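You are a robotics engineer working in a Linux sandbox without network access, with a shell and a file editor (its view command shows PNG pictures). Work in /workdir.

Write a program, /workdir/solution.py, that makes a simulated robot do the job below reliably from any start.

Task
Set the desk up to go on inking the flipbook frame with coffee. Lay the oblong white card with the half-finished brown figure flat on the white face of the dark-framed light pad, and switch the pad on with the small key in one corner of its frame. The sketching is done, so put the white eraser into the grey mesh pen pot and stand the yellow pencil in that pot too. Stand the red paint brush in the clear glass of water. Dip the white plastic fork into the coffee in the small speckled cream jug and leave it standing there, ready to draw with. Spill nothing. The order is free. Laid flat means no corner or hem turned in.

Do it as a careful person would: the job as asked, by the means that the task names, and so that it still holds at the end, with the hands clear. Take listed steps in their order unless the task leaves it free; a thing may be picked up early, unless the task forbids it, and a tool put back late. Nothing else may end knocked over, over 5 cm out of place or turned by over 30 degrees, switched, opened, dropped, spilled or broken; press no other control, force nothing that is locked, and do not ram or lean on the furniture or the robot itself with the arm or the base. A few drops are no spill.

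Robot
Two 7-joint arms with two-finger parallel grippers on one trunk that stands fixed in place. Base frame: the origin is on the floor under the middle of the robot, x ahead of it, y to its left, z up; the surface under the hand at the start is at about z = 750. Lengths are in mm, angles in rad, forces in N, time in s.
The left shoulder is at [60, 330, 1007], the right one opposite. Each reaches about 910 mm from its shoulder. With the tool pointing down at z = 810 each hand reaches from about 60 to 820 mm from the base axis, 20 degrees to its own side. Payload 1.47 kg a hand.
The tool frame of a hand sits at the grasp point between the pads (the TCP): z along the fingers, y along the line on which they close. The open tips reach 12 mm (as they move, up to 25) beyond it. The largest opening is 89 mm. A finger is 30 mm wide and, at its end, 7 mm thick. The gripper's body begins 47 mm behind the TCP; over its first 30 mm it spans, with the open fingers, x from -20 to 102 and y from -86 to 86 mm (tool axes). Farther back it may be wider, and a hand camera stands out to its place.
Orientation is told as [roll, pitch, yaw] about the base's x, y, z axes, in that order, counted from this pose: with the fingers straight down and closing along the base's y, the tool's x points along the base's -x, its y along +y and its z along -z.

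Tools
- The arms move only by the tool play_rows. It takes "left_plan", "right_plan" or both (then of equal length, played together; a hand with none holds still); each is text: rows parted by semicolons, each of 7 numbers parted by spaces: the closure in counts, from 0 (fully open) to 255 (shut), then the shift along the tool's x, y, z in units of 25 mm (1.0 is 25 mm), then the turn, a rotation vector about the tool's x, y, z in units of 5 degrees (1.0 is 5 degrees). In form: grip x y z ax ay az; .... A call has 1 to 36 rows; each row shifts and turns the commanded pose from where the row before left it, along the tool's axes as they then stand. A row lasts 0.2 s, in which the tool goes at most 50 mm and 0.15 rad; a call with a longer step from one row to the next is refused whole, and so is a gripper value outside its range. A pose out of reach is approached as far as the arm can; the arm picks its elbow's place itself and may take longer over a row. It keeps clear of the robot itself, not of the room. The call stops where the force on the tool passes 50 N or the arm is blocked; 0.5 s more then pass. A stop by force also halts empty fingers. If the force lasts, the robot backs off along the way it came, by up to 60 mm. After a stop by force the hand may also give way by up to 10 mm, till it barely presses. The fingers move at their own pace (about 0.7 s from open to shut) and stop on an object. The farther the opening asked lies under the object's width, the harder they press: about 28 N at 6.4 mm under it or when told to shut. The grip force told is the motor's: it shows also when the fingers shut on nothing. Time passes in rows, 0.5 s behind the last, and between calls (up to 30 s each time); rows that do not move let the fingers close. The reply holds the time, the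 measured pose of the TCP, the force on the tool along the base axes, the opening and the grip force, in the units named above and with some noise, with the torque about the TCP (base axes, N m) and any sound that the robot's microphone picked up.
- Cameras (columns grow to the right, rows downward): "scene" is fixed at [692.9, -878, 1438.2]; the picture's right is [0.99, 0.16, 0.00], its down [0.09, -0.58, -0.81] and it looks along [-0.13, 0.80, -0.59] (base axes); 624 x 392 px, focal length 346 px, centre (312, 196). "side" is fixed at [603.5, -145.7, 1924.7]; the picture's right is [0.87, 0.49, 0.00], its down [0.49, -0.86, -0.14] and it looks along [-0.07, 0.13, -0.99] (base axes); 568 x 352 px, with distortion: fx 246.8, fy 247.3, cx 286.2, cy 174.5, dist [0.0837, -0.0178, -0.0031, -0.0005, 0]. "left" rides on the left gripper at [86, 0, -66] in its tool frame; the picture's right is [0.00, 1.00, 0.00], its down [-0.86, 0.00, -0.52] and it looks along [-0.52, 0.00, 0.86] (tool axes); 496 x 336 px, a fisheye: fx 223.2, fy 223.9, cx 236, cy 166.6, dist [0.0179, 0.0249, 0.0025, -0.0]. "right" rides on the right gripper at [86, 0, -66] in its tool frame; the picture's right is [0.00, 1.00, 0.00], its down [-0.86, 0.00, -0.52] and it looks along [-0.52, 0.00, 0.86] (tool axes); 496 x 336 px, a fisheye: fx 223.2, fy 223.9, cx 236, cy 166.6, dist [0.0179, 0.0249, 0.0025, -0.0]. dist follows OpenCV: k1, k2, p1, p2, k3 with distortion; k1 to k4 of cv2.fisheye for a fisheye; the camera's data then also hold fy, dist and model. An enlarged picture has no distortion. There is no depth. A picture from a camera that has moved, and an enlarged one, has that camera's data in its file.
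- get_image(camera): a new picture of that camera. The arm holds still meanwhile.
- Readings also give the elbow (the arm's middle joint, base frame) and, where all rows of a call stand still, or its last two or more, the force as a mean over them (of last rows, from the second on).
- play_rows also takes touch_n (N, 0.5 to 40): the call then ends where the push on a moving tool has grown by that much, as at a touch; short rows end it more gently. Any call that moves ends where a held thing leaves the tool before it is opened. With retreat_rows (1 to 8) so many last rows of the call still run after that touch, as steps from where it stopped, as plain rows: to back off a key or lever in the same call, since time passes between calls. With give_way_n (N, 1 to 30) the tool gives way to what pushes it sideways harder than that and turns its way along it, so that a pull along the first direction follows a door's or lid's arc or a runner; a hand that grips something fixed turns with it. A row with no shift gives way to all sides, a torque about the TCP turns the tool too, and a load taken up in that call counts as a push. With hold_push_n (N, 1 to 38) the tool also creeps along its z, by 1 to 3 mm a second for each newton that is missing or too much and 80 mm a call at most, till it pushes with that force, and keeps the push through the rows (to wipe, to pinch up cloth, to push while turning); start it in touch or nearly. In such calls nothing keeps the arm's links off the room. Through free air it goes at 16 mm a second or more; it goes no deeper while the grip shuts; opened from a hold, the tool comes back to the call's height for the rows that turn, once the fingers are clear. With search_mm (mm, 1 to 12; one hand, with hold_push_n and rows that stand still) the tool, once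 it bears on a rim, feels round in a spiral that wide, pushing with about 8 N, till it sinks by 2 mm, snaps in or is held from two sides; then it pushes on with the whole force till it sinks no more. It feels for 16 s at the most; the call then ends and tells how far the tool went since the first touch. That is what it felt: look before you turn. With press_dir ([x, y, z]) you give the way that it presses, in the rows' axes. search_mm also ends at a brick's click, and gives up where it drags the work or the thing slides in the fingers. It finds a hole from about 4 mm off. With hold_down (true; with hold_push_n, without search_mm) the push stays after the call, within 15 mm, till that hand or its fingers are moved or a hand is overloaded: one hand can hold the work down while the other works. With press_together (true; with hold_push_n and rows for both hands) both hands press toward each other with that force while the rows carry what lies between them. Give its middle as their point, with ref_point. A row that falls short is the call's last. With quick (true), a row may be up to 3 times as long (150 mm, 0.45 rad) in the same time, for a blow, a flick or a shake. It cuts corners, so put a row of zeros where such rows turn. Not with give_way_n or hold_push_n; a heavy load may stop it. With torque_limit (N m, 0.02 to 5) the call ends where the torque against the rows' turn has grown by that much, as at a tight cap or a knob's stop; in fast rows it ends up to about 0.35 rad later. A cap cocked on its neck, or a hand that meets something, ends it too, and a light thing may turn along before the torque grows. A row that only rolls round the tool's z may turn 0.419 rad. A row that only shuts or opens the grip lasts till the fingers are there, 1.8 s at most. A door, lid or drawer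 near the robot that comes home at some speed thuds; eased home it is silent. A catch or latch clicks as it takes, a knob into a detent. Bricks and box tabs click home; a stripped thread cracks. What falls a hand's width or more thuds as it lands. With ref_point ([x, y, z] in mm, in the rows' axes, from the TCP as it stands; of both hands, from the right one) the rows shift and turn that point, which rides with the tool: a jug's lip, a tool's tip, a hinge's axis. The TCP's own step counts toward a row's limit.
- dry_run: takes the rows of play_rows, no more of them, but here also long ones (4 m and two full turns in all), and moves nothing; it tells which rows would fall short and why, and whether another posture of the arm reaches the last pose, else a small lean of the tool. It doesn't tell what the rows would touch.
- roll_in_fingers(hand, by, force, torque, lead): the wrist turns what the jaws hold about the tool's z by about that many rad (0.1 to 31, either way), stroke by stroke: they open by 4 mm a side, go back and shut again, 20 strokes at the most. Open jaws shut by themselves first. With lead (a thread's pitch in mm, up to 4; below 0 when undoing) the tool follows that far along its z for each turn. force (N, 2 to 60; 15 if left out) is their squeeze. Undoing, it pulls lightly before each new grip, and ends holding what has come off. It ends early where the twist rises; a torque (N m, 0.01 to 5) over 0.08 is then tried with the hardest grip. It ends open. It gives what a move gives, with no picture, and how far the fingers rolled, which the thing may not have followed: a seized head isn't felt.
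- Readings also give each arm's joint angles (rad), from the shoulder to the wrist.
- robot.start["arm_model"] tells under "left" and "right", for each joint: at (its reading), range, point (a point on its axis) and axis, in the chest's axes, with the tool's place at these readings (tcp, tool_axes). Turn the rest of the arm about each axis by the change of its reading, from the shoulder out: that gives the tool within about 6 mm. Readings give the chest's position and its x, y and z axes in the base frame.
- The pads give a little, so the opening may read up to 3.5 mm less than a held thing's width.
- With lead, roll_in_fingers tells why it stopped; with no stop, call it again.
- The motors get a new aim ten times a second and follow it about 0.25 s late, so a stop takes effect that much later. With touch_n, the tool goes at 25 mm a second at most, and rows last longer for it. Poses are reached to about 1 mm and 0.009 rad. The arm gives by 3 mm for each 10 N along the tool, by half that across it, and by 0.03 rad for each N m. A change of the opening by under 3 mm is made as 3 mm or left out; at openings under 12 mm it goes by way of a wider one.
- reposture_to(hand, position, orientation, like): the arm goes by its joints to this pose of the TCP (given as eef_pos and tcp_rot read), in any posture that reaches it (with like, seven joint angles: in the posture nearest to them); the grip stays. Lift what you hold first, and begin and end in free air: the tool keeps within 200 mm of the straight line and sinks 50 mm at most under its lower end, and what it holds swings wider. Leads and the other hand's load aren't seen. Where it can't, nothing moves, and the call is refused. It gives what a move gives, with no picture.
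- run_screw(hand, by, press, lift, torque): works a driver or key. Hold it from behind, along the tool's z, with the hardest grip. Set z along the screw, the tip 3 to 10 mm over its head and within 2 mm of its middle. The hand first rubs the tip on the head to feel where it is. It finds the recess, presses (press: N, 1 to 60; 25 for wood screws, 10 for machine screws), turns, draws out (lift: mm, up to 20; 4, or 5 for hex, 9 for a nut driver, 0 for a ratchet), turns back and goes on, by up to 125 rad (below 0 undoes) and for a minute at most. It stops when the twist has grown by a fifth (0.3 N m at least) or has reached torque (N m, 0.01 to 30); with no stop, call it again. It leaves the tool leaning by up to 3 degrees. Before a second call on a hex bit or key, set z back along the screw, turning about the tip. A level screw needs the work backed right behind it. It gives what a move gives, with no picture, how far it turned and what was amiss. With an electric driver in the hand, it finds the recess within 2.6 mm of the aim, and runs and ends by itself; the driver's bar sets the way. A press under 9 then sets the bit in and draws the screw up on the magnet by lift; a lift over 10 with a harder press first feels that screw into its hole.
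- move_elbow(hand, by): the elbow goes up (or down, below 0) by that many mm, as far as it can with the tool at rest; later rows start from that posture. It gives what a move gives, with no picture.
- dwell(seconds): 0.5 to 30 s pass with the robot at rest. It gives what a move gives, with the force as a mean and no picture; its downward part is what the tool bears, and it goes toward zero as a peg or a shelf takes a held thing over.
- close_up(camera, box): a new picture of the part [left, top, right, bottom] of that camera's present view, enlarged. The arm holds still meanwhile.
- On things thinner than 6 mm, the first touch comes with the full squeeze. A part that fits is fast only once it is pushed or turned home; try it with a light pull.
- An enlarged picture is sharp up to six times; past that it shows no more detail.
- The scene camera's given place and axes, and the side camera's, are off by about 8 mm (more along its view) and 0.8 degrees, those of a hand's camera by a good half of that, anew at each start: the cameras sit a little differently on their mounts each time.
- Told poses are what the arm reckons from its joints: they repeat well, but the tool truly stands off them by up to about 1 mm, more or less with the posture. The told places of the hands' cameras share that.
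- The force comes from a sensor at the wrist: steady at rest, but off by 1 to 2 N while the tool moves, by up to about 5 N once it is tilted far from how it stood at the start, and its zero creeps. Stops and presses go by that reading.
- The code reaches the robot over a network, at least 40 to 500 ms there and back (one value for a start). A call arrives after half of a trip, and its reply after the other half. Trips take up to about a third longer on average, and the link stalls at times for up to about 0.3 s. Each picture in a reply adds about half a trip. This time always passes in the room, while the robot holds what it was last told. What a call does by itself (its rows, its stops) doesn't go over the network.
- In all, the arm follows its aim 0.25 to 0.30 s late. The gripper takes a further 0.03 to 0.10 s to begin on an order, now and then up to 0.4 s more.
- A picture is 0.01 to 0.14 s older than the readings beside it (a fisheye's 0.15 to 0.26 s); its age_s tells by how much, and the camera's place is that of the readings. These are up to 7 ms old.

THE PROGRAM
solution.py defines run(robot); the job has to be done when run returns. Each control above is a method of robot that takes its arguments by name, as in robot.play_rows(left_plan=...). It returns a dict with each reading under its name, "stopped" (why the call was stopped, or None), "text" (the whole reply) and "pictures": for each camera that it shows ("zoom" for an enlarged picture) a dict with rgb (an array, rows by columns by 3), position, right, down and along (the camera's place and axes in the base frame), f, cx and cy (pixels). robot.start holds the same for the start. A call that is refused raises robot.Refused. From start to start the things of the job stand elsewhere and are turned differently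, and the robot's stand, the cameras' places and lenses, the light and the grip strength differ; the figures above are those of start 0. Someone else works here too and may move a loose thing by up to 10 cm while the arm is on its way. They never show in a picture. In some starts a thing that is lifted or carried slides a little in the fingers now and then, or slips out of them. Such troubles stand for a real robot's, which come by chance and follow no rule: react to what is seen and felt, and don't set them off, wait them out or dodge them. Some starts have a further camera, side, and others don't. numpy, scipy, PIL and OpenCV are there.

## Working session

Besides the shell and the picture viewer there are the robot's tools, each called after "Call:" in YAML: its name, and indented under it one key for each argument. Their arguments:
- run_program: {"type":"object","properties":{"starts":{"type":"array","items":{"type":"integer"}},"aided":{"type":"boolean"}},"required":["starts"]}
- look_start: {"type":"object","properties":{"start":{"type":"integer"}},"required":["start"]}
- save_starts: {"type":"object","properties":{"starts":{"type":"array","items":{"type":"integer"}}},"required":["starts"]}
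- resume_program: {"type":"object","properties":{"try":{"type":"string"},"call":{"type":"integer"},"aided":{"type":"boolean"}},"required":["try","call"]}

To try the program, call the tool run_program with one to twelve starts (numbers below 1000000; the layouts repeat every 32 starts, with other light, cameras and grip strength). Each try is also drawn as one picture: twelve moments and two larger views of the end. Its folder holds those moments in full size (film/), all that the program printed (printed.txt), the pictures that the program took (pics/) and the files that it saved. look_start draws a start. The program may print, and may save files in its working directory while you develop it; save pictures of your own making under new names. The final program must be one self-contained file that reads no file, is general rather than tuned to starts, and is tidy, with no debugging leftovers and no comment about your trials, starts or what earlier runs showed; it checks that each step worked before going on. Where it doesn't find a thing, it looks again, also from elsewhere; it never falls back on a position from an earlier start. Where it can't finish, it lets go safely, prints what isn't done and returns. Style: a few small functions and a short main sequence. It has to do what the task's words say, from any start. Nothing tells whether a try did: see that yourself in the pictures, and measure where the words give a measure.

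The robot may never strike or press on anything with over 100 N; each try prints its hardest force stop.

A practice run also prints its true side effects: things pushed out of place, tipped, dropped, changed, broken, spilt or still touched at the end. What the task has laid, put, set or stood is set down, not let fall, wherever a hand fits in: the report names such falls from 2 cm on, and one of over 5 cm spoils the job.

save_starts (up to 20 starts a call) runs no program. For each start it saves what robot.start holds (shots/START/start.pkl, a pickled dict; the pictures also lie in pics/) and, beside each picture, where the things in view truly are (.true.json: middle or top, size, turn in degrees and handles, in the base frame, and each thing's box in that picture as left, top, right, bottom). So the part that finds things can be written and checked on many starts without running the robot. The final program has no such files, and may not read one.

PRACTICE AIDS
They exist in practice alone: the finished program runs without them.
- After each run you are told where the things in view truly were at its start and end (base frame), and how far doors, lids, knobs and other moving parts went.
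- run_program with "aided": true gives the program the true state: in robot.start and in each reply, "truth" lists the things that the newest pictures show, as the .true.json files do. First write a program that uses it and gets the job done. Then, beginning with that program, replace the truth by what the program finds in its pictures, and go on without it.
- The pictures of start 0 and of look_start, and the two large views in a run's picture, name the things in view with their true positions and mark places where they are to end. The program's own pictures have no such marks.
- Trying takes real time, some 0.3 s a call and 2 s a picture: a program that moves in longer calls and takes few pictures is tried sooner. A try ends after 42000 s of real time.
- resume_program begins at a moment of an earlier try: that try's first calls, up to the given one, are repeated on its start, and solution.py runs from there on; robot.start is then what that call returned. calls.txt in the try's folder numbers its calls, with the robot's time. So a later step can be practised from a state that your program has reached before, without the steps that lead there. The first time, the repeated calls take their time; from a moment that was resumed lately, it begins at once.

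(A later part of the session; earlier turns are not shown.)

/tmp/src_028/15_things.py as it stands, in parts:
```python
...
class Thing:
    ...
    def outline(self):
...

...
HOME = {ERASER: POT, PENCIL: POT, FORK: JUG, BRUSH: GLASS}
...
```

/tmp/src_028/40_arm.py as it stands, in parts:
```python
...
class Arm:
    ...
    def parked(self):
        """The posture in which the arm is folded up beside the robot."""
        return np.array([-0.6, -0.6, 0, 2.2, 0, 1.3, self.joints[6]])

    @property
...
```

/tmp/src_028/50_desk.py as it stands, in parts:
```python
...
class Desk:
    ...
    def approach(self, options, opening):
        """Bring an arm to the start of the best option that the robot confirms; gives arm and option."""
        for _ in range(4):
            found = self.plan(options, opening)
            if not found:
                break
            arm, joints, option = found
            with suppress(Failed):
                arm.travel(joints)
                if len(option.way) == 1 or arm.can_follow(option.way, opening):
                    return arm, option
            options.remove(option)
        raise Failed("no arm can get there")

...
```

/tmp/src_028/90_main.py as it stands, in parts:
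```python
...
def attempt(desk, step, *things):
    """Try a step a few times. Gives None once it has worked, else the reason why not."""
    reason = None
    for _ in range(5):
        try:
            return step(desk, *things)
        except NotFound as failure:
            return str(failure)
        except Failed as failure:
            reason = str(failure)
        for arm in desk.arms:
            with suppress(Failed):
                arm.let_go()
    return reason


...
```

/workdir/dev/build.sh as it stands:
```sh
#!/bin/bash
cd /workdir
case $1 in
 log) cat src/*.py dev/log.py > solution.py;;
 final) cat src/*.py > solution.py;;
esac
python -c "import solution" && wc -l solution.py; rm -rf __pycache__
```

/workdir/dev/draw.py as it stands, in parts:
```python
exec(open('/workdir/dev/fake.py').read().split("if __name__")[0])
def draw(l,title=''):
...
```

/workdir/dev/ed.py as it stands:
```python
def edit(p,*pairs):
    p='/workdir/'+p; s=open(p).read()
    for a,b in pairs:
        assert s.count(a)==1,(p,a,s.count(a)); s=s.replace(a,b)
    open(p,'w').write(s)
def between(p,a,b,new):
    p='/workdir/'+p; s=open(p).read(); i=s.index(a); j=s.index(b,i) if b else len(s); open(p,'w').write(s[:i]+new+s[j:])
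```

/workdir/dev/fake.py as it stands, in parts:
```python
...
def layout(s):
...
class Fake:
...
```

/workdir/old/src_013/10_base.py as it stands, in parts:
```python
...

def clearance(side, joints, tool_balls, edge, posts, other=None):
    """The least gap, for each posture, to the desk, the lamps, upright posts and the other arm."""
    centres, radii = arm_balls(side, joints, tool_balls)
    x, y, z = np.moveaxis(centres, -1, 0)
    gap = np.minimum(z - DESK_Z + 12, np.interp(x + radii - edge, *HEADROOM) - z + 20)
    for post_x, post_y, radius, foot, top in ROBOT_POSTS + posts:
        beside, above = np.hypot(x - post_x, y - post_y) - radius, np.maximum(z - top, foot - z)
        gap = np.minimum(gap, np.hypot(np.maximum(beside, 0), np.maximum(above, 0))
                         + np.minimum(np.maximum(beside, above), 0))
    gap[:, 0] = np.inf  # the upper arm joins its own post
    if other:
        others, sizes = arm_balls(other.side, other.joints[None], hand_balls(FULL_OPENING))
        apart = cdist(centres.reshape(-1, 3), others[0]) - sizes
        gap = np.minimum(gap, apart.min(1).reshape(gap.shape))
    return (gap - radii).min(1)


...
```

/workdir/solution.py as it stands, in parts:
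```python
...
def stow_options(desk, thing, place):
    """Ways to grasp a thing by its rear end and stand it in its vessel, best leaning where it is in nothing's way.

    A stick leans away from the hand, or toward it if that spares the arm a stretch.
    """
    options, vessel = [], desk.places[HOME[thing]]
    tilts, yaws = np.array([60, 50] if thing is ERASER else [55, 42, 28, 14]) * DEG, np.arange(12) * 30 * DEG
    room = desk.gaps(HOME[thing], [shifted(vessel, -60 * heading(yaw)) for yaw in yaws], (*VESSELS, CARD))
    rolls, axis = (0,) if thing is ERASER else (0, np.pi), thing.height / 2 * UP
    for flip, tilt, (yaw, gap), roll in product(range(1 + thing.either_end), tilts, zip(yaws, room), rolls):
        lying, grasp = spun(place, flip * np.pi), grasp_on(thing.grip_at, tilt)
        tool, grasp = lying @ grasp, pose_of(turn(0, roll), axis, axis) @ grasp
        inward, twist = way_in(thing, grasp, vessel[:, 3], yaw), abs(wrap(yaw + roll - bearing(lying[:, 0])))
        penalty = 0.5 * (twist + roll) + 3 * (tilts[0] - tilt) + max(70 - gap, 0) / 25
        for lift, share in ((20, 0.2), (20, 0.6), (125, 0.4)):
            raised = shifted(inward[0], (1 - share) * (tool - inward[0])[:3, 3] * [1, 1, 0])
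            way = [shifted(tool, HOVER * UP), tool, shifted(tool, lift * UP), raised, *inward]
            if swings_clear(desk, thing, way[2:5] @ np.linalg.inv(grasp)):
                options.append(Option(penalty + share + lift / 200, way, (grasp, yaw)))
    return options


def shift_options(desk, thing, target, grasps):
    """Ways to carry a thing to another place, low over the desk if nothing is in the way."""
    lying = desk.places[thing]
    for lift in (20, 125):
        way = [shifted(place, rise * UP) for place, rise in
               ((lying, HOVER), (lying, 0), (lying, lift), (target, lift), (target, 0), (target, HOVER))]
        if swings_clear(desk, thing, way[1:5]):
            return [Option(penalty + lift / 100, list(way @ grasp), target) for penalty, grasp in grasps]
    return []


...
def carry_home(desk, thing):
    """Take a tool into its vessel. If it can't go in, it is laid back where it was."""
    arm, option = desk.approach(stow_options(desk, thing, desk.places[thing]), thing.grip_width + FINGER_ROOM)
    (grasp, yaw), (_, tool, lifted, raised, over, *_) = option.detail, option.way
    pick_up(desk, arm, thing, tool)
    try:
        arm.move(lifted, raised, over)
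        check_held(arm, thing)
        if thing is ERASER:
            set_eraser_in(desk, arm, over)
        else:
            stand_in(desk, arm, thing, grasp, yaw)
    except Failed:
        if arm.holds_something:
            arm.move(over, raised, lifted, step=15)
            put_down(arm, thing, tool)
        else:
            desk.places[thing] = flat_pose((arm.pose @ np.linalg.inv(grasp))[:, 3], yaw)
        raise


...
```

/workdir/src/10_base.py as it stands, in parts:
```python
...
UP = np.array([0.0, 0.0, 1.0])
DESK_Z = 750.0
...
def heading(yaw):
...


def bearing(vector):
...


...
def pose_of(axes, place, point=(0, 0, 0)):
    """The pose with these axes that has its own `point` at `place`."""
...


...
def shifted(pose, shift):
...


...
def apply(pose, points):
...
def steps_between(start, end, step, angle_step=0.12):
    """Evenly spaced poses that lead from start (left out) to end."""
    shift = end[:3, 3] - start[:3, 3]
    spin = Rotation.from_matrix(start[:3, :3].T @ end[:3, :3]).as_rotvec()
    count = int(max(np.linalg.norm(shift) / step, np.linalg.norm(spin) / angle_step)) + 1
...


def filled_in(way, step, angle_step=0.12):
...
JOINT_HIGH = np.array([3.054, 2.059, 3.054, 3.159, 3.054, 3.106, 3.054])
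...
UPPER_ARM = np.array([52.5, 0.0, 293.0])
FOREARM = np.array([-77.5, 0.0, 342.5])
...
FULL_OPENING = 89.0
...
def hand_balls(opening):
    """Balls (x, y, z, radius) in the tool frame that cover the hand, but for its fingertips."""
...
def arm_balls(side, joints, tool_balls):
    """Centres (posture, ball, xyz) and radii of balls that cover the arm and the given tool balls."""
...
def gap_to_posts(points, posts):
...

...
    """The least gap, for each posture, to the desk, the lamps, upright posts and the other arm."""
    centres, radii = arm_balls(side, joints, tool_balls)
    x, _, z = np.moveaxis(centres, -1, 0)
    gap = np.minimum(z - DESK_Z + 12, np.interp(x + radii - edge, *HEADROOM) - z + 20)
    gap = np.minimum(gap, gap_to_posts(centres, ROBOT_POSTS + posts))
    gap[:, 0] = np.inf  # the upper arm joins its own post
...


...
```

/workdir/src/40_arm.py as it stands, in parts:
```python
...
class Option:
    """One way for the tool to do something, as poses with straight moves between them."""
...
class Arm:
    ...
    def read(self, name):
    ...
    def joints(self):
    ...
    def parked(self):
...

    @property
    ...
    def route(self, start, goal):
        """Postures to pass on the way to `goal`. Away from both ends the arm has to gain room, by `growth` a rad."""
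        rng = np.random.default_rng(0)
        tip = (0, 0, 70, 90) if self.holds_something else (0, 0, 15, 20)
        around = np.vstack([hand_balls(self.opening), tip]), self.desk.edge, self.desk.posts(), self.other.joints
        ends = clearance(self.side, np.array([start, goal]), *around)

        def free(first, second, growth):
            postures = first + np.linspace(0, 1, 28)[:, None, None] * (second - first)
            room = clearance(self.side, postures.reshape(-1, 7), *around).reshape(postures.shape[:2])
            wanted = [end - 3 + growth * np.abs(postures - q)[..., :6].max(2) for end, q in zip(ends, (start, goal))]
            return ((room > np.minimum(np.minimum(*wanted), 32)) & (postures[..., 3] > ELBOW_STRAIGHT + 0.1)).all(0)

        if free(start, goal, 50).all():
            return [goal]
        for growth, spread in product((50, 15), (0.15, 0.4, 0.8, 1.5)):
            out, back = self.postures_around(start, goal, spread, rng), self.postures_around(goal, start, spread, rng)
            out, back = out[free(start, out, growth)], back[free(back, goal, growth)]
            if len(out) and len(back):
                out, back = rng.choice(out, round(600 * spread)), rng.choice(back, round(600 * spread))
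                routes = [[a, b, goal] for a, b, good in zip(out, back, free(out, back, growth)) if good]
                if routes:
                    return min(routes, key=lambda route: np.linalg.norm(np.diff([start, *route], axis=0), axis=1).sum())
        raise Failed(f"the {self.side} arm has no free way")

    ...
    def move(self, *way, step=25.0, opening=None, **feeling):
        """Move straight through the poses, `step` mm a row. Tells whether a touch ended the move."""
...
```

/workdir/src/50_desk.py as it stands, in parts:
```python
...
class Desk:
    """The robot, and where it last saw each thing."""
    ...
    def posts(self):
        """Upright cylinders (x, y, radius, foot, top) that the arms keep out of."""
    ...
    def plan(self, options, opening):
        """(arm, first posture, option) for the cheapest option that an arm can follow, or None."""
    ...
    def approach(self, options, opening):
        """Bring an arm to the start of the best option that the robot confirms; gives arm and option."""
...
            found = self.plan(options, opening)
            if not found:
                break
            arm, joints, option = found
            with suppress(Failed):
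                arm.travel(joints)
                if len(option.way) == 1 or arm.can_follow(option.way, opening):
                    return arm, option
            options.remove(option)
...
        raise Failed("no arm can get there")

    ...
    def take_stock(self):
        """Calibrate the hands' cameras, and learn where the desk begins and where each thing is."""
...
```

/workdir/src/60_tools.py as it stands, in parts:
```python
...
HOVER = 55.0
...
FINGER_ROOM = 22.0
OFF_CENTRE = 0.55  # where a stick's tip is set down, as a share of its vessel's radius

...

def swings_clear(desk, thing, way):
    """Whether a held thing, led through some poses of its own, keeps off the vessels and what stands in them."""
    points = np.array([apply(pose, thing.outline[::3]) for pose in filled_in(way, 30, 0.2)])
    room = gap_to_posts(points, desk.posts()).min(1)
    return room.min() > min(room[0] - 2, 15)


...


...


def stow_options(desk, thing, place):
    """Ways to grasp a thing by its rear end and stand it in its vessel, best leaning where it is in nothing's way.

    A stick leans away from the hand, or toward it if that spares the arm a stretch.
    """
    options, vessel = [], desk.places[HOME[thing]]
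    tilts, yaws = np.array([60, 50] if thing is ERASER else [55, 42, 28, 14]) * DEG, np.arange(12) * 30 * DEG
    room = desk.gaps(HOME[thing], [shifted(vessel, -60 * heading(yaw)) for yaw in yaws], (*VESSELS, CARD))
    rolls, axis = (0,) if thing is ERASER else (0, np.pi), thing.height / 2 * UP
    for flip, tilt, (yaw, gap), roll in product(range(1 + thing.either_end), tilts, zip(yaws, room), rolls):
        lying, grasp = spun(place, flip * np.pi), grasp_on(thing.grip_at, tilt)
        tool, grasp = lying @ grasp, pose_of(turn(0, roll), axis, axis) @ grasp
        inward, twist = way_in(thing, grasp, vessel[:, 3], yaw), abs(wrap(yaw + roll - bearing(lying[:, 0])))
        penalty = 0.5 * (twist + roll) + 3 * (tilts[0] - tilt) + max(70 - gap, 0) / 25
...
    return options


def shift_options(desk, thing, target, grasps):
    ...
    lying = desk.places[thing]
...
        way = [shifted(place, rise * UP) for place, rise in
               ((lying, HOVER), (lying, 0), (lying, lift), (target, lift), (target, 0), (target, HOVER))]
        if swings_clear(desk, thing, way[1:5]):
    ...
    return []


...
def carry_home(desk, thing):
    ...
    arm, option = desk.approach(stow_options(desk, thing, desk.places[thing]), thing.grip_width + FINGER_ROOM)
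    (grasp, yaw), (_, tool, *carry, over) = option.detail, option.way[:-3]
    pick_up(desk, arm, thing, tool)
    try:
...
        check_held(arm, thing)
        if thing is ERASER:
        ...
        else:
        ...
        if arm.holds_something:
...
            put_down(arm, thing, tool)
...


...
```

```bash
cd /workdir && cp -r src /tmp/src_028 && python - <<'E'
exec(open('/workdir/dev/ed.py').read())
edit('src/10_base.py',
("""    count = int(max(np.linalg.norm(shift) / step, np.linalg.norm(spin) / angle_step)) + 1
    return [pose_of(start[:3, :3] @ Rotation.from_rotvec(spin * s).as_matrix(), start[:3, 3] + shift * s)
            for s in np.arange(1, count + 1) / count]
""","""    count = int(max(np.linalg.norm(shift) / step, np.linalg.norm(spin) / angle_step)) + 1
    shares = np.arange(1, count + 1)[:, None] / count
    axes = start[:3, :3] @ Rotation.from_rotvec(spin * shares).as_matrix()
    return list(map(pose_of, axes, start[:3, 3] + shift * shares))
"""),
("""UPPER_ARM = np""","""PARKED = np.array([-0.6, -0.6, 0, 2.2, 0, 1.3, 0])  # folded up beside the robot
UPPER_ARM = np"""),
("def clearance(side, joints, tool_balls, edge, posts, other=None):","def clearance(side, joints, tool_balls, edge, posts, other_joints=PARKED):"),
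("""    if other:
        others, sizes = arm_balls(other.side, other.joints[None], hand_balls(FULL_OPENING))
        apart = cdist(centres.reshape(-1, 3), others[0]) - sizes
        gap = np.minimum(gap, apart.min(1).reshape(gap.shape))
    return (gap - radii).min(1)
""","""    others, sizes = arm_balls("right" if side == "left" else "left", other_joints[None], hand_balls(FULL_OPENING))
    apart = cdist(centres.reshape(-1, 3), others[0]) - sizes - 25
    return (np.minimum(gap, apart.min(1).reshape(gap.shape)) - radii).min(1)
"""))
edit('src/40_arm.py',
('''        """The posture in which the arm is folded up beside the robot."""
        return np.array([-0.6, -0.6, 0, 2.2, 0, 1.3, self.joints[6]])
''','''        return np.append(PARKED[:6], self.joints[6])
'''),
("self.desk.posts(), self.other\n","self.desk.posts(), self.other.joints\n"))
edit('src/50_desk.py',
("""        for _ in range(4):
            found = self.plan""","""        for _ in range(6):
            found = self.plan"""),
("""            options.remove(option)
""","""            options.remove(option)
            for other in options:  # those that share poses with it are likely to fail as well
                other.penalty += 0.2 * sum(map(np.allclose, other.way, option.way))
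"""))
between('src/60_tools.py','def swings_clear','def stow_options','''def swings_clear(desk, thing, way):
    """Whether a held thing, led through some poses of its own, keeps off the vessels and what stands in them."""
    points = np.array([apply(pose, thing.outline[::3]) for pose in filled_in(way, 30, 0.2)])
    room = gap_to_posts(points, desk.posts()).min(1)
    return room.min() > min(room[0] - 2, 15)


def fall_risk(desk, way):
    """How badly a held thing could fall on its way: from how high, and whether it might skid off the desk."""
    poses = np.array(filled_in(way, 25))
    height, depth = poses[:, 2, 3] - DESK_Z, poses[:, 0, 3] - desk.edge
    skid = height * (0.55 + 0.4 * np.cos(bearing(poses[:, :, 0].T)))
    return (height / 5000 + np.clip(skid + 30 - depth, 0, 100) / 600).sum()


def carrying_ways(tool, over):
    """Poses between a grasp and the place over a vessel: lifted, carried level, and raised upright."""
    across = (over - tool)[:3, 3] * [1, 1, 0]
    stages = (LOW, 0, 0.2), (LOW, 0, 0.6), (LOW, 0.3, 0.7), (LOW, 0.6, 0.8), (HIGH, 0, 0.4)
    for (lift, level, upright), detour in product(stages, (0, 100 * heading(0))):
        lifted = shifted(tool, lift * UP)
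        yield lifted, shifted(lifted, level * across + detour), shifted(over, (upright - 1) * across + 0.7 * detour)


''')
edit('src/60_tools.py',
("FINGER_ROOM = 22.0\n","LOW, HIGH = 25.0, 125.0  # lifts that clear what lies on the desk, and what stands on it\nFINGER_ROOM = 22.0\n"),
("""        for lift, share in ((20, 0.2), (20, 0.6), (125, 0.4)):
            raised = shifted(inward[0], (1 - share) * (tool - inward[0])[:3, 3] * [1, 1, 0])
            way = [shifted(tool, HOVER * UP), tool, shifted(tool, lift * UP), raised, *inward]
            if swings_clear(desk, thing, way[2:5] @ np.linalg.inv(grasp)):
                options.append(Option(penalty + share + lift / 200, way, (grasp, yaw)))
""","""        for carry in carrying_ways(tool, inward[0]):
            own_way = [*carry, inward[0]] @ np.linalg.inv(grasp)
            if swings_clear(desk, thing, own_way):
                way = [shifted(tool, HOVER * UP), tool, *carry, *inward]
                options.append(Option(penalty + fall_risk(desk, own_way), way, (grasp, yaw)))
"""),
("    for lift in (20, 125):\n","    for lift in (LOW, HIGH):\n"),
("(_, tool, lifted, raised, over, *_) = option.detail, option.way","(_, tool, *carry, over) = option.detail, option.way[:-3]"),
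("arm.move(lifted, raised, over)\n","arm.move(*carry, over)\n"),
("arm.move(over, raised, lifted, step=15)","arm.move(over, *carry[::-1], step=15)"))
E
cat > dev/t_risk.py <<'E'
__name__='x'; exec(open('/workdir/dev/fake.py').read())
FR=fall_risk; CW=carrying_ways
def worst(d,t,o):
    P=np.array(filled_in(o.way[2:6]@np.linalg.inv(o.detail[0]),25)); h=P[:,2,3]-DESK_Z; m=P[:,0,3]-d.edge-h*(0.55+0.4*np.cos(bearing(P[:,:,0].T)))
    return int((m<0).sum()),round(m.min()),int((h>60).sum())
tot=np.zeros((2,2))
for s in eval("np.r_["+sys.argv[1]+"]"):
    d=Desk(Fake(layout(int(s)))); d.take_stock(); out=[]
    for t in HOME:
        row=[]
        for new in (0,1):
            fall_risk=FR if new else (lambda d,w:0); carrying_ways=CW if new else (lambda a,b:[list(CW(a,b))[k] for k in (0,2,8)])
            t0=time.time(); f=d.plan(stow_options(d,t,d.places[t]),t.grip_width+FINGER_ROOM); w=f and worst(d,t,f[2]); row.append(w)
            if w: tot[new]+=w[0],w[2]
        out.append(f"{t.name[:3]} {row[0]}>{row[1]} {time.time()-t0:.0f}s".replace(', ',','))
    print(s,' | '.join(out),flush=True)
print(tot)
E
nproc; for p in 0:8 8:16 16:24 24:33; do OMP_NUM_THREADS=1 python dev/t_risk.py $p > /tmp/risk_$p.txt 2>&1 & done; wait; cat /tmp/risk_0:8.txt /tmp/risk_8:16.txt /tmp/risk_16:24.txt /tmp/risk_24:33.txt
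```

```text
2
0 era (15,-58,28)>(0,36,18) 6s | pen (0,61,17)>(0,61,13) 8s | for (0,274,14)>(0,274,14) 1s | bru None>None 1s
1 era (0,83,17)>(0,83,11) 1s | pen (15,-63,22)>(0,102,15) 9s | for (0,85,20)>(0,85,17) 6s | bru None>None 1s
2 era None>None 1s | pen (8,-35,20)>(0,5,15) 3s | for None>None 1s | bru (5,-92,19)>(2,-35,14) 1s
3 era (0,86,22)>(0,86,16) 1s | pen (0,132,19)>(0,149,13) 3s | for (0,62,24)>(0,54,22) 5s | bru None>None 1s
4 era (0,36,27)>(0,36,21) 3s | pen (0,24,21)>(0,55,15) 4s | for (0,40,24)>(0,40,24) 11s | bru (0,67,23)>(0,67,19) 6s
5 era (3,-42,17)>(3,-42,12) 1s | pen (5,-74,30)>(2,-18,26) 9s | for (0,69,14)>(0,69,13) 1s | bru None>None 1s
6 era (7,-22,17)>(0,33,12) 1s | pen (4,-52,21)>(0,4,24) 10s | for (0,161,28)>(0,223,20) 3s | bru None>None 1s
7 era (0,86,21)>(0,86,10) 1s | pen (0,12,24)>(0,42,15) 2s | for (0,196,26)>(0,196,20) 3s | bru (0,111,18)>(0,111,17) 1s
[[ 62. 533.]
 [  7. 416.]]
8 era (4,-13,17)>(0,21,14) 1s | pen (30,-143,31)>(0,11,26) 4s | for (0,246,22)>(0,247,21) 2s | bru None>None 2s
9 era (0,20,16)>(0,20,16) 4s | pen (0,26,14)>(0,26,14) 3s | for (0,154,21)>(0,154,20) 2s | bru None>None 1s
10 era (11,-21,13)>(0,28,10) 2s | pen (0,61,18)>(0,21,15) 4s | for (0,42,24)>(0,42,20) 6s | bru (0,109,19)>(0,166,14) 1s
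11 era (0,204,19)>(0,211,14) 1s | pen (0,88,30)>(0,139,23) 6s | for None>None 1s | bru (0,260,24)>(0,272,18) 2s
12 era (0,43,18)>(0,43,11) 1s | pen (0,12,29)>(0,12,21) 8s | for (0,198,18)>(0,246,14) 4s | bru None>None 1s
13 era (0,88,15)>(0,98,10) 1s | pen (0,18,14)>(0,36,13) 3s | for None>None 2s | bru (6,-89,19)>(2,-32,19) 2s
14 era (0,73,18)>(0,73,12) 1s | pen (0,119,14)>(0,119,14) 4s | for (0,228,18)>(0,243,14) 2s | bru (0,253,19)>(0,211,17) 2s
15 era (0,3,17)>(0,44,10) 1s | pen (0,81,23)>(0,81,15) 4s | for (0,64,16)>(0,64,16) 2s | bru None>None 1s
[[ 51. 506.]
 [  2. 411.]]
16 era (23,-74,23)>(0,28,23) 4s | pen (4,-37,23)>(0,18,15) 3s | for (0,213,23)>(0,213,23) 3s | bru (0,80,25)>(0,85,20) 5s
17 era (3,-29,21)>(0,5,13) 1s | pen (17,-116,26)>(1,-5,21) 4s | for (0,82,18)>(0,82,15) 3s | bru (0,157,19)>(0,209,14) 1s
18 era (0,38,15)>(0,38,12) 1s | pen (0,16,19)>(1,-2,16) 2s | for (0,172,19)>(0,172,17) 2s | bru None>None 1s
19 era (0,91,22)>(0,176,17) 2s | pen (0,72,25)>(0,169,20) 15s | for (0,101,17)>(0,101,17) 2s | bru (0,139,20)>(0,139,13) 2s
20 era (5,-22,19)>(2,-22,20) 3s | pen (0,15,27)>(0,36,15) 4s | for (0,237,14)>(0,237,14) 1s | bru None>None 1s
21 era (0,101,13)>(0,101,13) 4s | pen (3,-10,16)>(0,25,18) 4s | for (0,71,23)>(0,71,19) 6s | bru (0,65,23)>(0,65,15) 2s
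22 era (0,85,18)>(0,85,13) 1s | pen (0,63,21)>(0,161,17) 8s | for (0,336,19)>(0,370,13) 1s | bru None>None 1s
23 era (0,45,20)>(0,45,10) 3s | pen (0,134,24)>(0,145,14) 4s | for (0,182,16)>(0,182,16) 1s | bru (0,100,21)>(0,100,15) 2s
[[ 55. 589.]
 [  4. 468.]]
24 era (0,129,16)>(0,129,11) 1s | pen (0,106,25)>(0,161,17) 5s | for (0,39,22)>(0,39,17) 13s | bru (0,324,13)>(0,323,13) 2s
25 era (0,8,21)>(0,57,19) 2s | pen (3,-13,21)>(0,43,14) 3s | for None>None 1s | bru (0,69,20)>(0,69,16) 2s
26 era None>None 1s | pen (0,110,24)>(0,92,26) 15s | for (0,138,17)>(0,138,17) 2s | bru (4,-62,19)>(1,-5,16) 3s
27 era (18,-74,20)>(4,-49,14) 2s | pen (9,-102,18)>(0,64,16) 3s | for (12,-57,34)>(0,37,25) 10s | bru None>None 2s
28 era (1,-4,12)>(0,51,10) 1s | pen (0,25,20)>(0,25,20) 4s | for (10,-20,40)>(0,59,21) 5s | bru (4,-90,17)>(0,24,20) 3s
29 era (0,3,12)>(0,3,10) 3s | pen (0,6,15)>(0,6,15) 2s | for None>None 1s | bru None>None 1s
30 era (0,122,16)>(0,140,12) 4s | pen (0,119,18)>(0,119,18) 3s | for None>None 1s | bru None>None 1s
31 era (1,-1,17)>(1,-1,18) 2s | pen (15,-128,23)>(0,63,14) 10s | for (7,-20,21)>(0,32,14) 1s | bru None>None 1s
32 era (1,-1,17)>(1,-1,18) 0s | pen (5,-14,16)>(1,-14,19) 3s | for (7,-20,21)>(0,32,14) 1s | bru None>None 1s
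[[ 97. 535.]
 [  8. 444.]]
```

```bash
cd /workdir && (OMP_NUM_THREADS=1 python dev/fake.py 0:17 > /tmp/fk_a.txt 2>&1 & OMP_NUM_THREADS=1 python dev/fake.py 17:33 > /tmp/fk_b.txt 2>&1 & wait); cut -c1-170 /tmp/fk_a.txt /tmp/fk_b.txt
```

```text
0 [660. -20.] calls 159 rad 69 cpu 23 ['bring brush x1']
1 [660. -20.] calls 143 rad 77 cpu 27 ['bring brush x1']
2 [660.2 -70.5] calls 156 rad 86 cpu 24 ['bring eraser x1', 'bring fork x1']
3 [660. -20.] calls 144 rad 72 cpu 20 ['bring brush x1']
4 [710. -20.] calls 131 rad 72 cpu 29 []
5 [660.2 -70.8] calls 151 rad 79 cpu 27 ['bring brush x1']
6 [660. -20.] calls 139 rad 75 cpu 29 ['bring brush x1']
7 [660. -20.] calls 141 rad 71 cpu 21 []
8 [660. -70.] calls 161 rad 87 cpu 23 ['bring brush x1']
9 [709.8 -20.2] calls 161 rad 75 cpu 25 ['bring brush x1']
10 [660. -70.] calls 146 rad 82 cpu 22 []
11 [710.2 -71.8] calls 147 rad 79 cpu 21 ['bring fork x1']
12 [560. -20.] calls 151 rad 77 cpu 29 ['bring brush x1']
13 [610. -20.] calls 178 rad 99 cpu 17 ['lift_ pen pot x1', 'bring fork x1']
14 [510.  30.] calls 147 rad 79 cpu 18 []
15 [610.5 -20.5] calls 154 rad 81 cpu 19 ['bring brush x2', 'rake_ brush x1']
16 [710. -20.] calls 141 rad 68 cpu 21 []
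17 [660. -20.] calls 141 rad 77 cpu 17 []
18 [660. -70.] calls 166 rad 88 cpu 18 ['bring brush x1']
19 [610. -70.] calls 149 rad 69 cpu 29 []
20 [660.  30.] calls 148 rad 78 cpu 20 ['bring brush x1']
21 [710. -20.] calls 133 rad 61 cpu 23 []
22 [510. -70.] calls 188 rad 104 cpu 38 ['bring brush x2', 'rake_ brush x1']
23 [610. -20.] calls 129 rad 67 cpu 18 []
24 [610. -20.] calls 149 rad 65 cpu 27 []
25 [660.  30.] calls 168 rad 72 cpu 19 ['bring fork x1']
26 [660. -20.] calls 160 rad 81 cpu 31 ['bring eraser x1']
27 [660.  30.] calls 177 rad 102 cpu 29 ['bring brush x1']
28 [710. -20.] calls 133 rad 79 cpu 19 []
29 [660.  30.] calls 193 rad 97 cpu 22 ['lift_ pen pot x1', 'bring fork x1', 'bring brush x1']
30 [660.  30.] calls 163 rad 66 cpu 26 ['bring brush x1', 'bring fork x1']
31 [510.  30.] calls 182 rad 106 cpu 33 ['bring brush x1']
32 [510.  30.] calls 176 rad 101 cpu 27 ['bring brush x1']
```

```bash
cd /workdir && python - <<'E'
exec(open('/workdir/dev/ed.py').read())
edit('src/90_main.py',
("""            reason = str(failure)
        for arm""","""            reason = str(failure)
        print(f"Setback: {reason}")
        for arm"""))
E
dev/build.sh log
```

```text
1550 solution.py
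```

Call:
run_program:
  starts: [64,33,66,72,48,49]

```text
start 64: the program ran to its end; ended at 1019 s after 548 calls; force stops 0; side effects: none; picture: runs/030_start64/film.png
truly, at the start (base frame, mm): half-inked card middle [660.0, -20.0, 750.0], its own corners [[612.0, 56.0, 750.0], [612.0, -96.0, 750.0], [708.0, -96.0, 750.0], [708.0, 56.0, 750.0]], 100% lying open; light pad face top [725.0, 220.0, 759.0], turned -90.0 degrees; eraser middle [389.0, -54.0, 755.0], turned -15.0 degrees; pen pot middle [577.0, 370.0, 799.0], turned -101.0 degrees; pencil middle [398.0, 59.0, 754.0], turned -48.0 degrees; paint brush middle [690.0, -473.0, 753.0], turned 3.0 degrees; rinsing glass middle [525.0, -449.0, 796.0], turned 51.0 degrees; stained plastic fork middle [612.0, -108.0, 756.0], turned -54.0 degrees; small coffee jug middle [790.0, -223.0, 790.0], turned -104.0 degrees
truly, at the end (base frame, mm): half-inked card middle [729.0, 219.0, 759.0], its own corners [[681.0, 295.0, 759.0], [680.0, 143.0, 759.0], [777.0, 143.0, 759.0], [777.0, 295.0, 759.0]], 100% lying open; light pad face top [725.0, 220.0, 759.0], turned -90.0 degrees; light pad power key middle [803.0, 117.0, 759.0], slid to -0.0 (shut 0.0, open 2.0); eraser middle [391.0, -59.0, 755.0], turned -14.0 degrees; pen pot middle [577.0, 371.0, 799.0], turned -101.0 degrees; pencil middle [584.0, 357.0, 826.0], turned -59.0 degrees; paint brush middle [531.0, -476.0, 836.0], turned 95.0 degrees; rinsing glass middle [525.0, -449.0, 796.0], turned 51.0 degrees; stained plastic fork middle [810.0, -219.0, 822.0], turned -31.0 degrees; small coffee jug middle [790.0, -223.0, 790.0], turned -104.0 degrees
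truly, parts that move: lens flap turns from 0 (shut) to 150 (open) degrees: 0 at the start, 0 to 0 on the way, 0 at the end; shutter button slides from 0 (shut) to 3 (open) mm: -0 at the start, -0 to -0 on the way, -0 at the end; camera power dial turns from 0 (shut) to 60 (open) degrees: 0 at the start, 0 to 0 on the way, 0 at the end; camera carriage slides from -160 (shut) to 40 (open) mm: -0.1 at the start, -0.1 to -0.1 on the way, -0.1 at the end; light pad power key slides from 0 (shut) to 2 (open) mm: -0 at the start, -0 to 0.8 on the way, -0 at the end; key lamp switch turns from -8 (shut) to 8 (open) degrees: 8 at the start, 8 to 8 on the way, 8 at the end; green clip tab turns from 0 (shut) to 32 (open) degrees: -0 at the start, -0 to -0 on the way, -0 at the end; desk fan speed dial turns from 0 (shut) to 120 (open) degrees: 0 at the start, 0 to 0 on the way, 0 at the end
Setback: the eraser did not go down into the pot
Setback: the eraser did not go down into the pot
Setback: the eraser did not go down into the pot
Setback: the eraser did not go down into the pot
Setback: the eraser did not go down into the pot
Setback: the brush is no longer where it was
Setback: the brush is no longer where it was
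Setback: no arm can get there
Setback: no arm can get there
Setback: no arm can get there
Setback: no arm can get there
Setback: no arm can get there
Not done: putting the eraser into the pen pot (no arm can get there).
Not done: putting the brush into the glass (the brush was not found).

start 33: the program ran to its end; ended at 2070 s after 1020 calls; force stops 0; side effects: none; picture: runs/030_start33/film.png
truly, at the start (base frame, mm): half-inked card middle [660.0, -20.0, 750.0], its own corners [[612.0, 56.0, 750.0], [612.0, -96.0, 750.0], [708.0, -96.0, 750.0], [708.0, 56.0, 750.0]], 100% lying open; light pad face top [725.0, 220.0, 759.0], turned -90.0 degrees; eraser middle [449.0, 130.0, 755.0], turned -168.0 degrees; pen pot middle [437.0, 309.0, 799.0], turned 127.0 degrees; pencil middle [486.0, -38.0, 754.0], turned 140.0 degrees; paint brush middle [751.0, -455.0, 753.0], turned -82.0 degrees; rinsing glass middle [609.0, -430.0, 796.0], turned -177.0 degrees; stained plastic fork middle [437.0, -206.0, 756.0], turned -143.0 degrees; small coffee jug middle [676.0, -260.0, 790.0], turned 108.0 degrees
truly, at the end (base frame, mm): half-inked card middle [725.0, 221.0, 759.0], its own corners [[677.0, 298.0, 759.0], [676.0, 145.0, 759.0], [773.0, 145.0, 759.0], [773.0, 297.0, 759.0]], 100% lying open; light pad face top [725.0, 220.0, 759.0], turned -90.0 degrees; light pad power key middle [803.0, 117.0, 759.0], slid to -0.0 (shut 0.0, open 2.0); eraser middle [440.0, 127.0, 755.0], turned -164.0 degrees; pen pot middle [436.0, 309.0, 799.0], turned 127.0 degrees; pencil middle [453.0, 308.0, 828.0], turned -179.0 degrees; paint brush middle [605.0, -456.0, 835.0], turned -90.0 degrees; rinsing glass middle [609.0, -430.0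, 796.0], turned -177.0 degrees; stained plastic fork middle [697.0, -284.0, 822.0], turned -31.0 degrees; small coffee jug middle [676.0, -260.0, 790.0], turned 108.0 degrees
truly, parts that move: lens flap turns from 0 (shut) to 150 (open) degrees: 0 at the start, 0 to 0 on the way, 0 at the end; camera carriage slides from -160 (shut) to 40 (open) mm: -0.1 at the start, -0.1 to -0.1 on the way, -0.1 at the end; light pad power key slides from 0 (shut) to 2 (open) mm: -0 at the start, -0 to 1 on the way, -0 at the end; key lamp switch turns from -8 (shut) to 8 (open) degrees: 8 at the start, 8 to 8 on the way, 8 at the end; green clip tab turns from 0 (shut) to 32 (open) degrees: -0 at the start, -0 to -0 on the way, -0 at the end; desk fan speed dial turns from 0 (shut) to 120 (open) degrees: 0 at the start, 0 to 0 on the way, 0 at the end; dial turns from 0 (shut) to 355 (open) degrees: 0 at the start, 0 to 0 on the way, 0 at the end; desk fan vanes turns from 0 (shut) to 180 (open) degrees: 0 at the start, 0 to 0 on the way, 0 at the end
Setback: the eraser did not go down into the pot
Setback: the eraser did not go down into the pot
Setback: the eraser did not go down into the pot
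Setback: the eraser did not go down into the pot
Setback: the eraser did not go down into the pot
Setback: the eraser does not come to stand in the pen pot
Setback: the eraser does not come to stand in the pen pot
Setback: the eraser does not come to stand in the pen pot
Setback: the eraser does not come to stand in the pen pot
Setback: the eraser does not come to stand in the pen pot
Not done: putting the eraser into the pen pot (the eraser does not come to stand in the pen pot).

start 66: the program ran to its end; ended at 2723 s after 1266 calls; force stops 0; side effects: none; picture: runs/030_start66/film.png
truly, at the start (base frame, mm): half-inked card middle [660.0, -70.0, 750.0], its own corners [[611.0, 5.0, 750.0], [613.0, -147.0, 750.0], [709.0, -146.0, 750.0], [708.0, 6.0, 750.0]], 100% lying open; light pad face top [725.0, 170.0, 759.0], turned -90.0 degrees; eraser middle [569.0, 30.0, 755.0], turned 21.0 degrees; pen pot middle [505.0, 118.0, 799.0], turned -152.0 degrees; pencil middle [570.0, -93.0, 754.0], turned -149.0 degrees; paint brush middle [617.0, -552.0, 753.0], turned -134.0 degrees; rinsing glass middle [409.0, -506.0, 796.0], turned -50.0 degrees; stained plastic fork middle [848.0, -272.0, 756.0], turned -1.0 degrees; small coffee jug middle [680.0, -409.0, 790.0], turned -98.0 degrees
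truly, at the end (base frame, mm): half-inked card middle [726.0, 172.0, 759.0], its own corners [[681.0, 250.0, 759.0], [674.0, 98.0, 759.0], [770.0, 93.0, 759.0], [777.0, 245.0, 759.0]], 100% lying open; light pad face top [725.0, 170.0, 759.0], turned -90.0 degrees; light pad power key middle [803.0, 67.0, 759.0], slid to -0.0 (shut 0.0, open 2.0); eraser middle [588.0, -196.0, 755.0], turned -178.0 degrees; pen pot middle [505.0, 119.0, 799.0], turned -152.0 degrees; pencil middle [504.0, 103.0, 826.0], turned -109.0 degrees; paint brush middle [406.0, -532.0, 834.0], turned -91.0 degrees; rinsing glass middle [409.0, -506.0, 796.0], turned -50.0 degrees; stained plastic fork middle [682.0, -414.0, 822.0], turned -91.0 degrees; small coffee jug middle [680.0, -409.0, 790.0], turned -98.0 degrees
truly, parts that move: lens flap turns from 0 (shut) to 150 (open) degrees: 0 at the start, 0 to 0 on the way, 0 at the end; shutter button slides from 0 (shut) to 3 (open) mm: -0 at the start, -0 to -0 on the way, -0 at the end; camera power dial turns from 0 (shut) to 60 (open) degrees: 0 at the start, 0 to 0 on the way, 0 at the end; camera carriage slides from -160 (shut) to 40 (open) mm: -0.1 at the start, -0.1 to -0.1 on the way, -0.1 at the end; key lamp switch turns from -8 (shut) to 8 (open) degrees: 8 at the start, 8 to 8 on the way, 8 at the end; light pad power key slides from 0 (shut) to 2 (open) mm: -0 at the start, -0 to 0.9 on the way, -0 at the end; green clip tab turns from 0 (shut) to 32 (open) degrees: -0 at the start, -0 to -0 on the way, -0 at the end; desk fan speed dial turns from 0 (shut) to 120 (open) degrees: 0 at the start, 0 to 0 on the way, 0 at the end
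Setback: the eraser did not go down into the pot
Setback: the eraser did not go down into the pot
Setback: the eraser did not go down into the pot
Setback: the eraser did not go down into the pot
Setback: the eraser did not go down into the pot
Setback: the eraser does not come to stand in the pen pot
Setback: the eraser does not come to stand in the pen pot
Setback: the eraser does not come to stand in the pen pot
Setback: the eraser does not come to stand in the pen pot
Setback: the eraser does not come to stand in the pen pot
Not done: putting the eraser into the pen pot (the eraser does not come to stand in the pen pot).

start 72: the program ran to its end; ended at 1723 s after 1103 calls; force stops 0; side effects: none; picture: runs/030_start72/film.png
truly, at the start (base frame, mm): half-inked card middle [660.0, -70.0, 750.0], its own corners [[612.0, 6.0, 750.0], [612.0, -146.0, 750.0], [708.0, -146.0, 750.0], [708.0, 6.0, 750.0]], 100% lying open; light pad face top [725.0, 170.0, 759.0], turned -90.0 degrees; eraser middle [451.0, -49.0, 755.0], turned -102.0 degrees; pen pot middle [400.0, 410.0, 799.0], turned 31.0 degrees; pencil middle [404.0, -177.0, 754.0], turned -175.0 degrees; paint brush middle [757.0, -471.0, 753.0], turned -15.0 degrees; rinsing glass middle [424.0, -617.0, 796.0], turned -44.0 degrees; stained plastic fork middle [600.0, -132.0, 756.0], turned -156.0 degrees; small coffee jug middle [804.0, -184.0, 790.0], turned -88.0 degrees
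truly, at the end (base frame, mm): half-inked card middle [728.0, 171.0, 759.0], its own corners [[679.0, 246.0, 759.0], [681.0, 94.0, 759.0], [777.0, 95.0, 759.0], [776.0, 247.0, 759.0]], 100% lying open; light pad face top [725.0, 170.0, 759.0], turned -90.0 degrees; light pad power key middle [803.0, 67.0, 759.0], slid to -0.0 (shut 0.0, open 2.0); eraser middle [559.0, 329.0, 760.0], turned 134.0 degrees; pen pot middle [400.0, 410.0, 799.0], turned 31.0 degrees; pencil middle [407.0, 397.0, 825.0], turned -60.0 degrees; paint brush middle [428.0, -591.0, 834.0], turned 90.0 degrees; rinsing glass middle [424.0, -617.0, 796.0], turned -44.0 degrees; stained plastic fork middle [820.0, -179.0, 822.0], turned -31.0 degrees; small coffee jug middle [804.0, -184.0, 790.0], turned -88.0 degrees
truly, parts that move: lens flap turns from 0 (shut) to 150 (open) degrees: 0 at the start, 0 to 0 on the way, 0 at the end; camera power dial turns from 0 (shut) to 60 (open) degrees: 0 at the start, 0 to 0 on the way, 0 at the end; camera carriage slides from -160 (shut) to 40 (open) mm: -0.1 at the start, -0.1 to -0.1 on the way, -0.1 at the end; light pad power key slides from 0 (shut) to 2 (open) mm: -0 at the start, -0 to 1 on the way, -0 at the end; key lamp switch turns from -8 (shut) to 8 (open) degrees: 8 at the start, 8 to 8 on the way, 8 at the end; green clip tab turns from 0 (shut) to 32 (open) degrees: -0 at the start, -0 to -0 on the way, -0 at the end; dial turns from 0 (shut) to 355 (open) degrees: 0 at the start, 0 to 0 on the way, 0 at the end; desk fan speed dial turns from 0 (shut) to 120 (open) degrees: 0 at the start, 0 to 0 on the way, 0 at the end
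Setback: the eraser did not go down into the pot
Setback: the eraser did not go down into the pot
Setback: the eraser did not go down into the pot
Setback: stopped in row 11 (left hand): the held thing left the tool; the commanded pose is now the measured one
Setback: the eraser did not go down into the pot
Setback: stopped in row 11 (left hand): the held thing left the tool; the commanded pose is now the measured one
Setback: stopped in row 10 (left hand): the held thing left the tool; the commanded pose is now the measured one
Setback: the eraser does not come to stand in the pen pot
Setback: the eraser does not come to stand in the pen pot
Setback: the eraser does not come to stand in the pen pot
Not done: putting the eraser into the pen pot (the eraser does not come to stand in the pen pot).

start 48: the program ran to its end; ended at 1012 s after 535 calls; force stops 0; side effects: none; picture: runs/030_start48/film.png
truly, at the start (base frame, mm): half-inked card middle [710.0, -20.0, 750.0], its own corners [[662.0, 56.0, 750.0], [662.0, -96.0, 750.0], [758.0, -96.0, 750.0], [758.0, 56.0, 750.0]], 100% lying open; light pad face top [775.0, 220.0, 759.0], turned -90.0 degrees; eraser middle [491.0, -176.0, 755.0], turned 1.0 degrees; pen pot middle [457.0, 300.0, 799.0], turned -50.0 degrees; pencil middle [614.0, -59.0, 754.0], turned 84.0 degrees; paint brush middle [635.0, -180.0, 753.0], turned 162.0 degrees; rinsing glass middle [578.0, -539.0, 796.0], turned -74.0 degrees; stained plastic fork middle [622.0, -251.0, 756.0], turned -174.0 degrees; small coffee jug middle [809.0, -114.0, 790.0], turned 65.0 degrees
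truly, at the end (base frame, mm): half-inked card middle [775.0, 221.0, 759.0], its own corners [[727.0, 297.0, 759.0], [727.0, 144.0, 759.0], [824.0, 145.0, 759.0], [823.0, 297.0, 759.0]], 100% lying open; light pad face top [775.0, 220.0, 759.0], turned -90.0 degrees; light pad power key middle [853.0, 117.0, 759.0], slid to -0.0 (shut 0.0, open 2.0); eraser middle [482.0, -176.0, 755.0], turned 4.0 degrees; pen pot middle [457.0, 299.0, 799.0], turned -50.0 degrees; pencil middle [462.0, 314.0, 825.0], turned 61.0 degrees; paint brush middle [581.0, -513.0, 834.0], turned 86.0 degrees; rinsing glass middle [578.0, -539.0, 796.0], turned -73.0 degrees; stained plastic fork middle [819.0, -137.0, 822.0], turned -31.0 degrees; small coffee jug middle [809.0, -114.0, 790.0], turned 65.0 degrees
truly, parts that move: lens flap turns from 0 (shut) to 150 (open) degrees: 0 at the start, 0 to 0 on the way, 0 at the end; shutter button slides from 0 (shut) to 3 (open) mm: -0 at the start, -0 to -0 on the way, -0 at the end; camera power dial turns from 0 (shut) to 60 (open) degrees: 0 at the start, 0 to 0 on the way, 0 at the end; camera carriage slides from -160 (shut) to 40 (open) mm: -0.1 at the start, -0.1 to -0.1 on the way, -0.1 at the end; light pad power key slides from 0 (shut) to 2 (open) mm: -0 at the start, -0 to 1 on the way, -0 at the end; key lamp switch turns from -8 (shut) to 8 (open) degrees: 8 at the start, 8 to 8 on the way, 8 at the end; green clip tab turns from 0 (shut) to 32 (open) degrees: -0 at the start, -0 to -0 on the way, -0 at the end
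Setback: the eraser did not go down into the pot
Setback: the eraser did not go down into the pot
Setback: the eraser did not go down into the pot
Setback: the eraser did not go down into the pot
Setback: the eraser did not go down into the pot
Setback: the eraser did not go down into the pot
Setback: the eraser did not go down into the pot
Setback: the eraser did not go down into the pot
Setback: the eraser did not go down into the pot
Setback: the eraser did not go down into the pot
Not done: putting the eraser into the pen pot (the eraser did not go down into the pot).

start 49: the program ran to its end; ended at 2441 s after 1153 calls; force stops 0; side effects: none; picture: runs/030_start49/film.png
truly, at the start (base frame, mm): half-inked card middle [660.0, -20.0, 750.0], its own corners [[612.0, 56.0, 750.0], [612.0, -96.0, 750.0], [708.0, -96.0, 750.0], [708.0, 56.0, 750.0]], 100% lying open; light pad face top [725.0, 220.0, 759.0], turned -90.0 degrees; eraser middle [600.0, 28.0, 755.0], turned 90.0 degrees; pen pot middle [384.0, 365.0, 799.0], turned -126.0 degrees; pencil middle [562.0, -79.0, 754.0], turned 35.0 degrees; paint brush middle [591.0, -346.0, 753.0], turned 81.0 degrees; rinsing glass middle [602.0, -504.0, 796.0], turned 91.0 degrees; stained plastic fork middle [416.0, -279.0, 756.0], turned -4.0 degrees; small coffee jug middle [779.0, -79.0, 790.0], turned 142.0 degrees
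truly, at the end (base frame, mm): half-inked card middle [728.0, 223.0, 759.0], its own corners [[681.0, 299.0, 759.0], [680.0, 147.0, 759.0], [776.0, 146.0, 759.0], [777.0, 299.0, 759.0]], 100% lying open; light pad face top [725.0, 220.0, 759.0], turned -90.0 degrees; light pad power key middle [803.0, 117.0, 759.0], slid to -0.0 (shut 0.0, open 2.0); eraser middle [578.0, 129.0, 755.0], turned 91.0 degrees; pen pot middle [384.0, 365.0, 799.0], turned -126.0 degrees; pencil middle [392.0, 350.0, 828.0], turned 117.0 degrees; paint brush middle [601.0, -478.0, 834.0], turned 92.0 degrees; rinsing glass middle [602.0, -504.0, 796.0], turned 91.0 degrees; stained plastic fork middle [807.0, -101.0, 820.0], turned -34.0 degrees; small coffee jug middle [779.0, -79.0, 790.0], turned 142.0 degrees
truly, parts that move: lens flap turns from 0 (shut) to 150 (open) degrees: 0 at the start, 0 to 0 on the way, 0 at the end; camera power dial turns from 0 (shut) to 60 (open) degrees: 0 at the start, 0 to 0 on the way, 0 at the end; camera carriage slides from -160 (shut) to 40 (open) mm: -0.1 at the start, -0.1 to -0.1 on the way, -0.1 at the end; light pad power key slides from 0 (shut) to 2 (open) mm: -0 at the start, -0 to 1.1 on the way, -0 at the end; key lamp switch turns from -8 (shut) to 8 (open) degrees: 8 at the start, 8 to 8 on the way, 8 at the end; green clip tab turns from 0 (shut) to 32 (open) degrees: -0 at the start, -0 to -0 on the way, -0 at the end; desk fan vanes turns from 0 (shut) to 180 (open) degrees: 0 at the start, 0 to 0 on the way, 0 at the end; desk fan speed dial turns from 0 (shut) to 120 (open) degrees: 0 at the start, 0 to 0 on the way, 0 at the end
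Setback: the eraser did not go down into the pot
Setback: the eraser did not go down into the pot
Setback: the eraser did not go down into the pot
Setback: stopped in row 12 (left hand): the held thing left the tool; the commanded pose is now the measured one
Setback: the eraser did not go down into the pot
Setback: stopped in row 12 (left hand): the held thing left the tool; the commanded pose is now the measured one
Setback: the brush is no longer where it was
Setback: the eraser does not come to stand in the pen pot
Setback: the eraser does not come to stand in the pen pot
Setback: the eraser does not come to stand in the pen pot
Setback: the eraser does not come to stand in the pen pot
Setback: the eraser does not come to stand in the pen pot
Not done: putting the eraser into the pen pot (the eraser does not come to stand in the pen pot).
```

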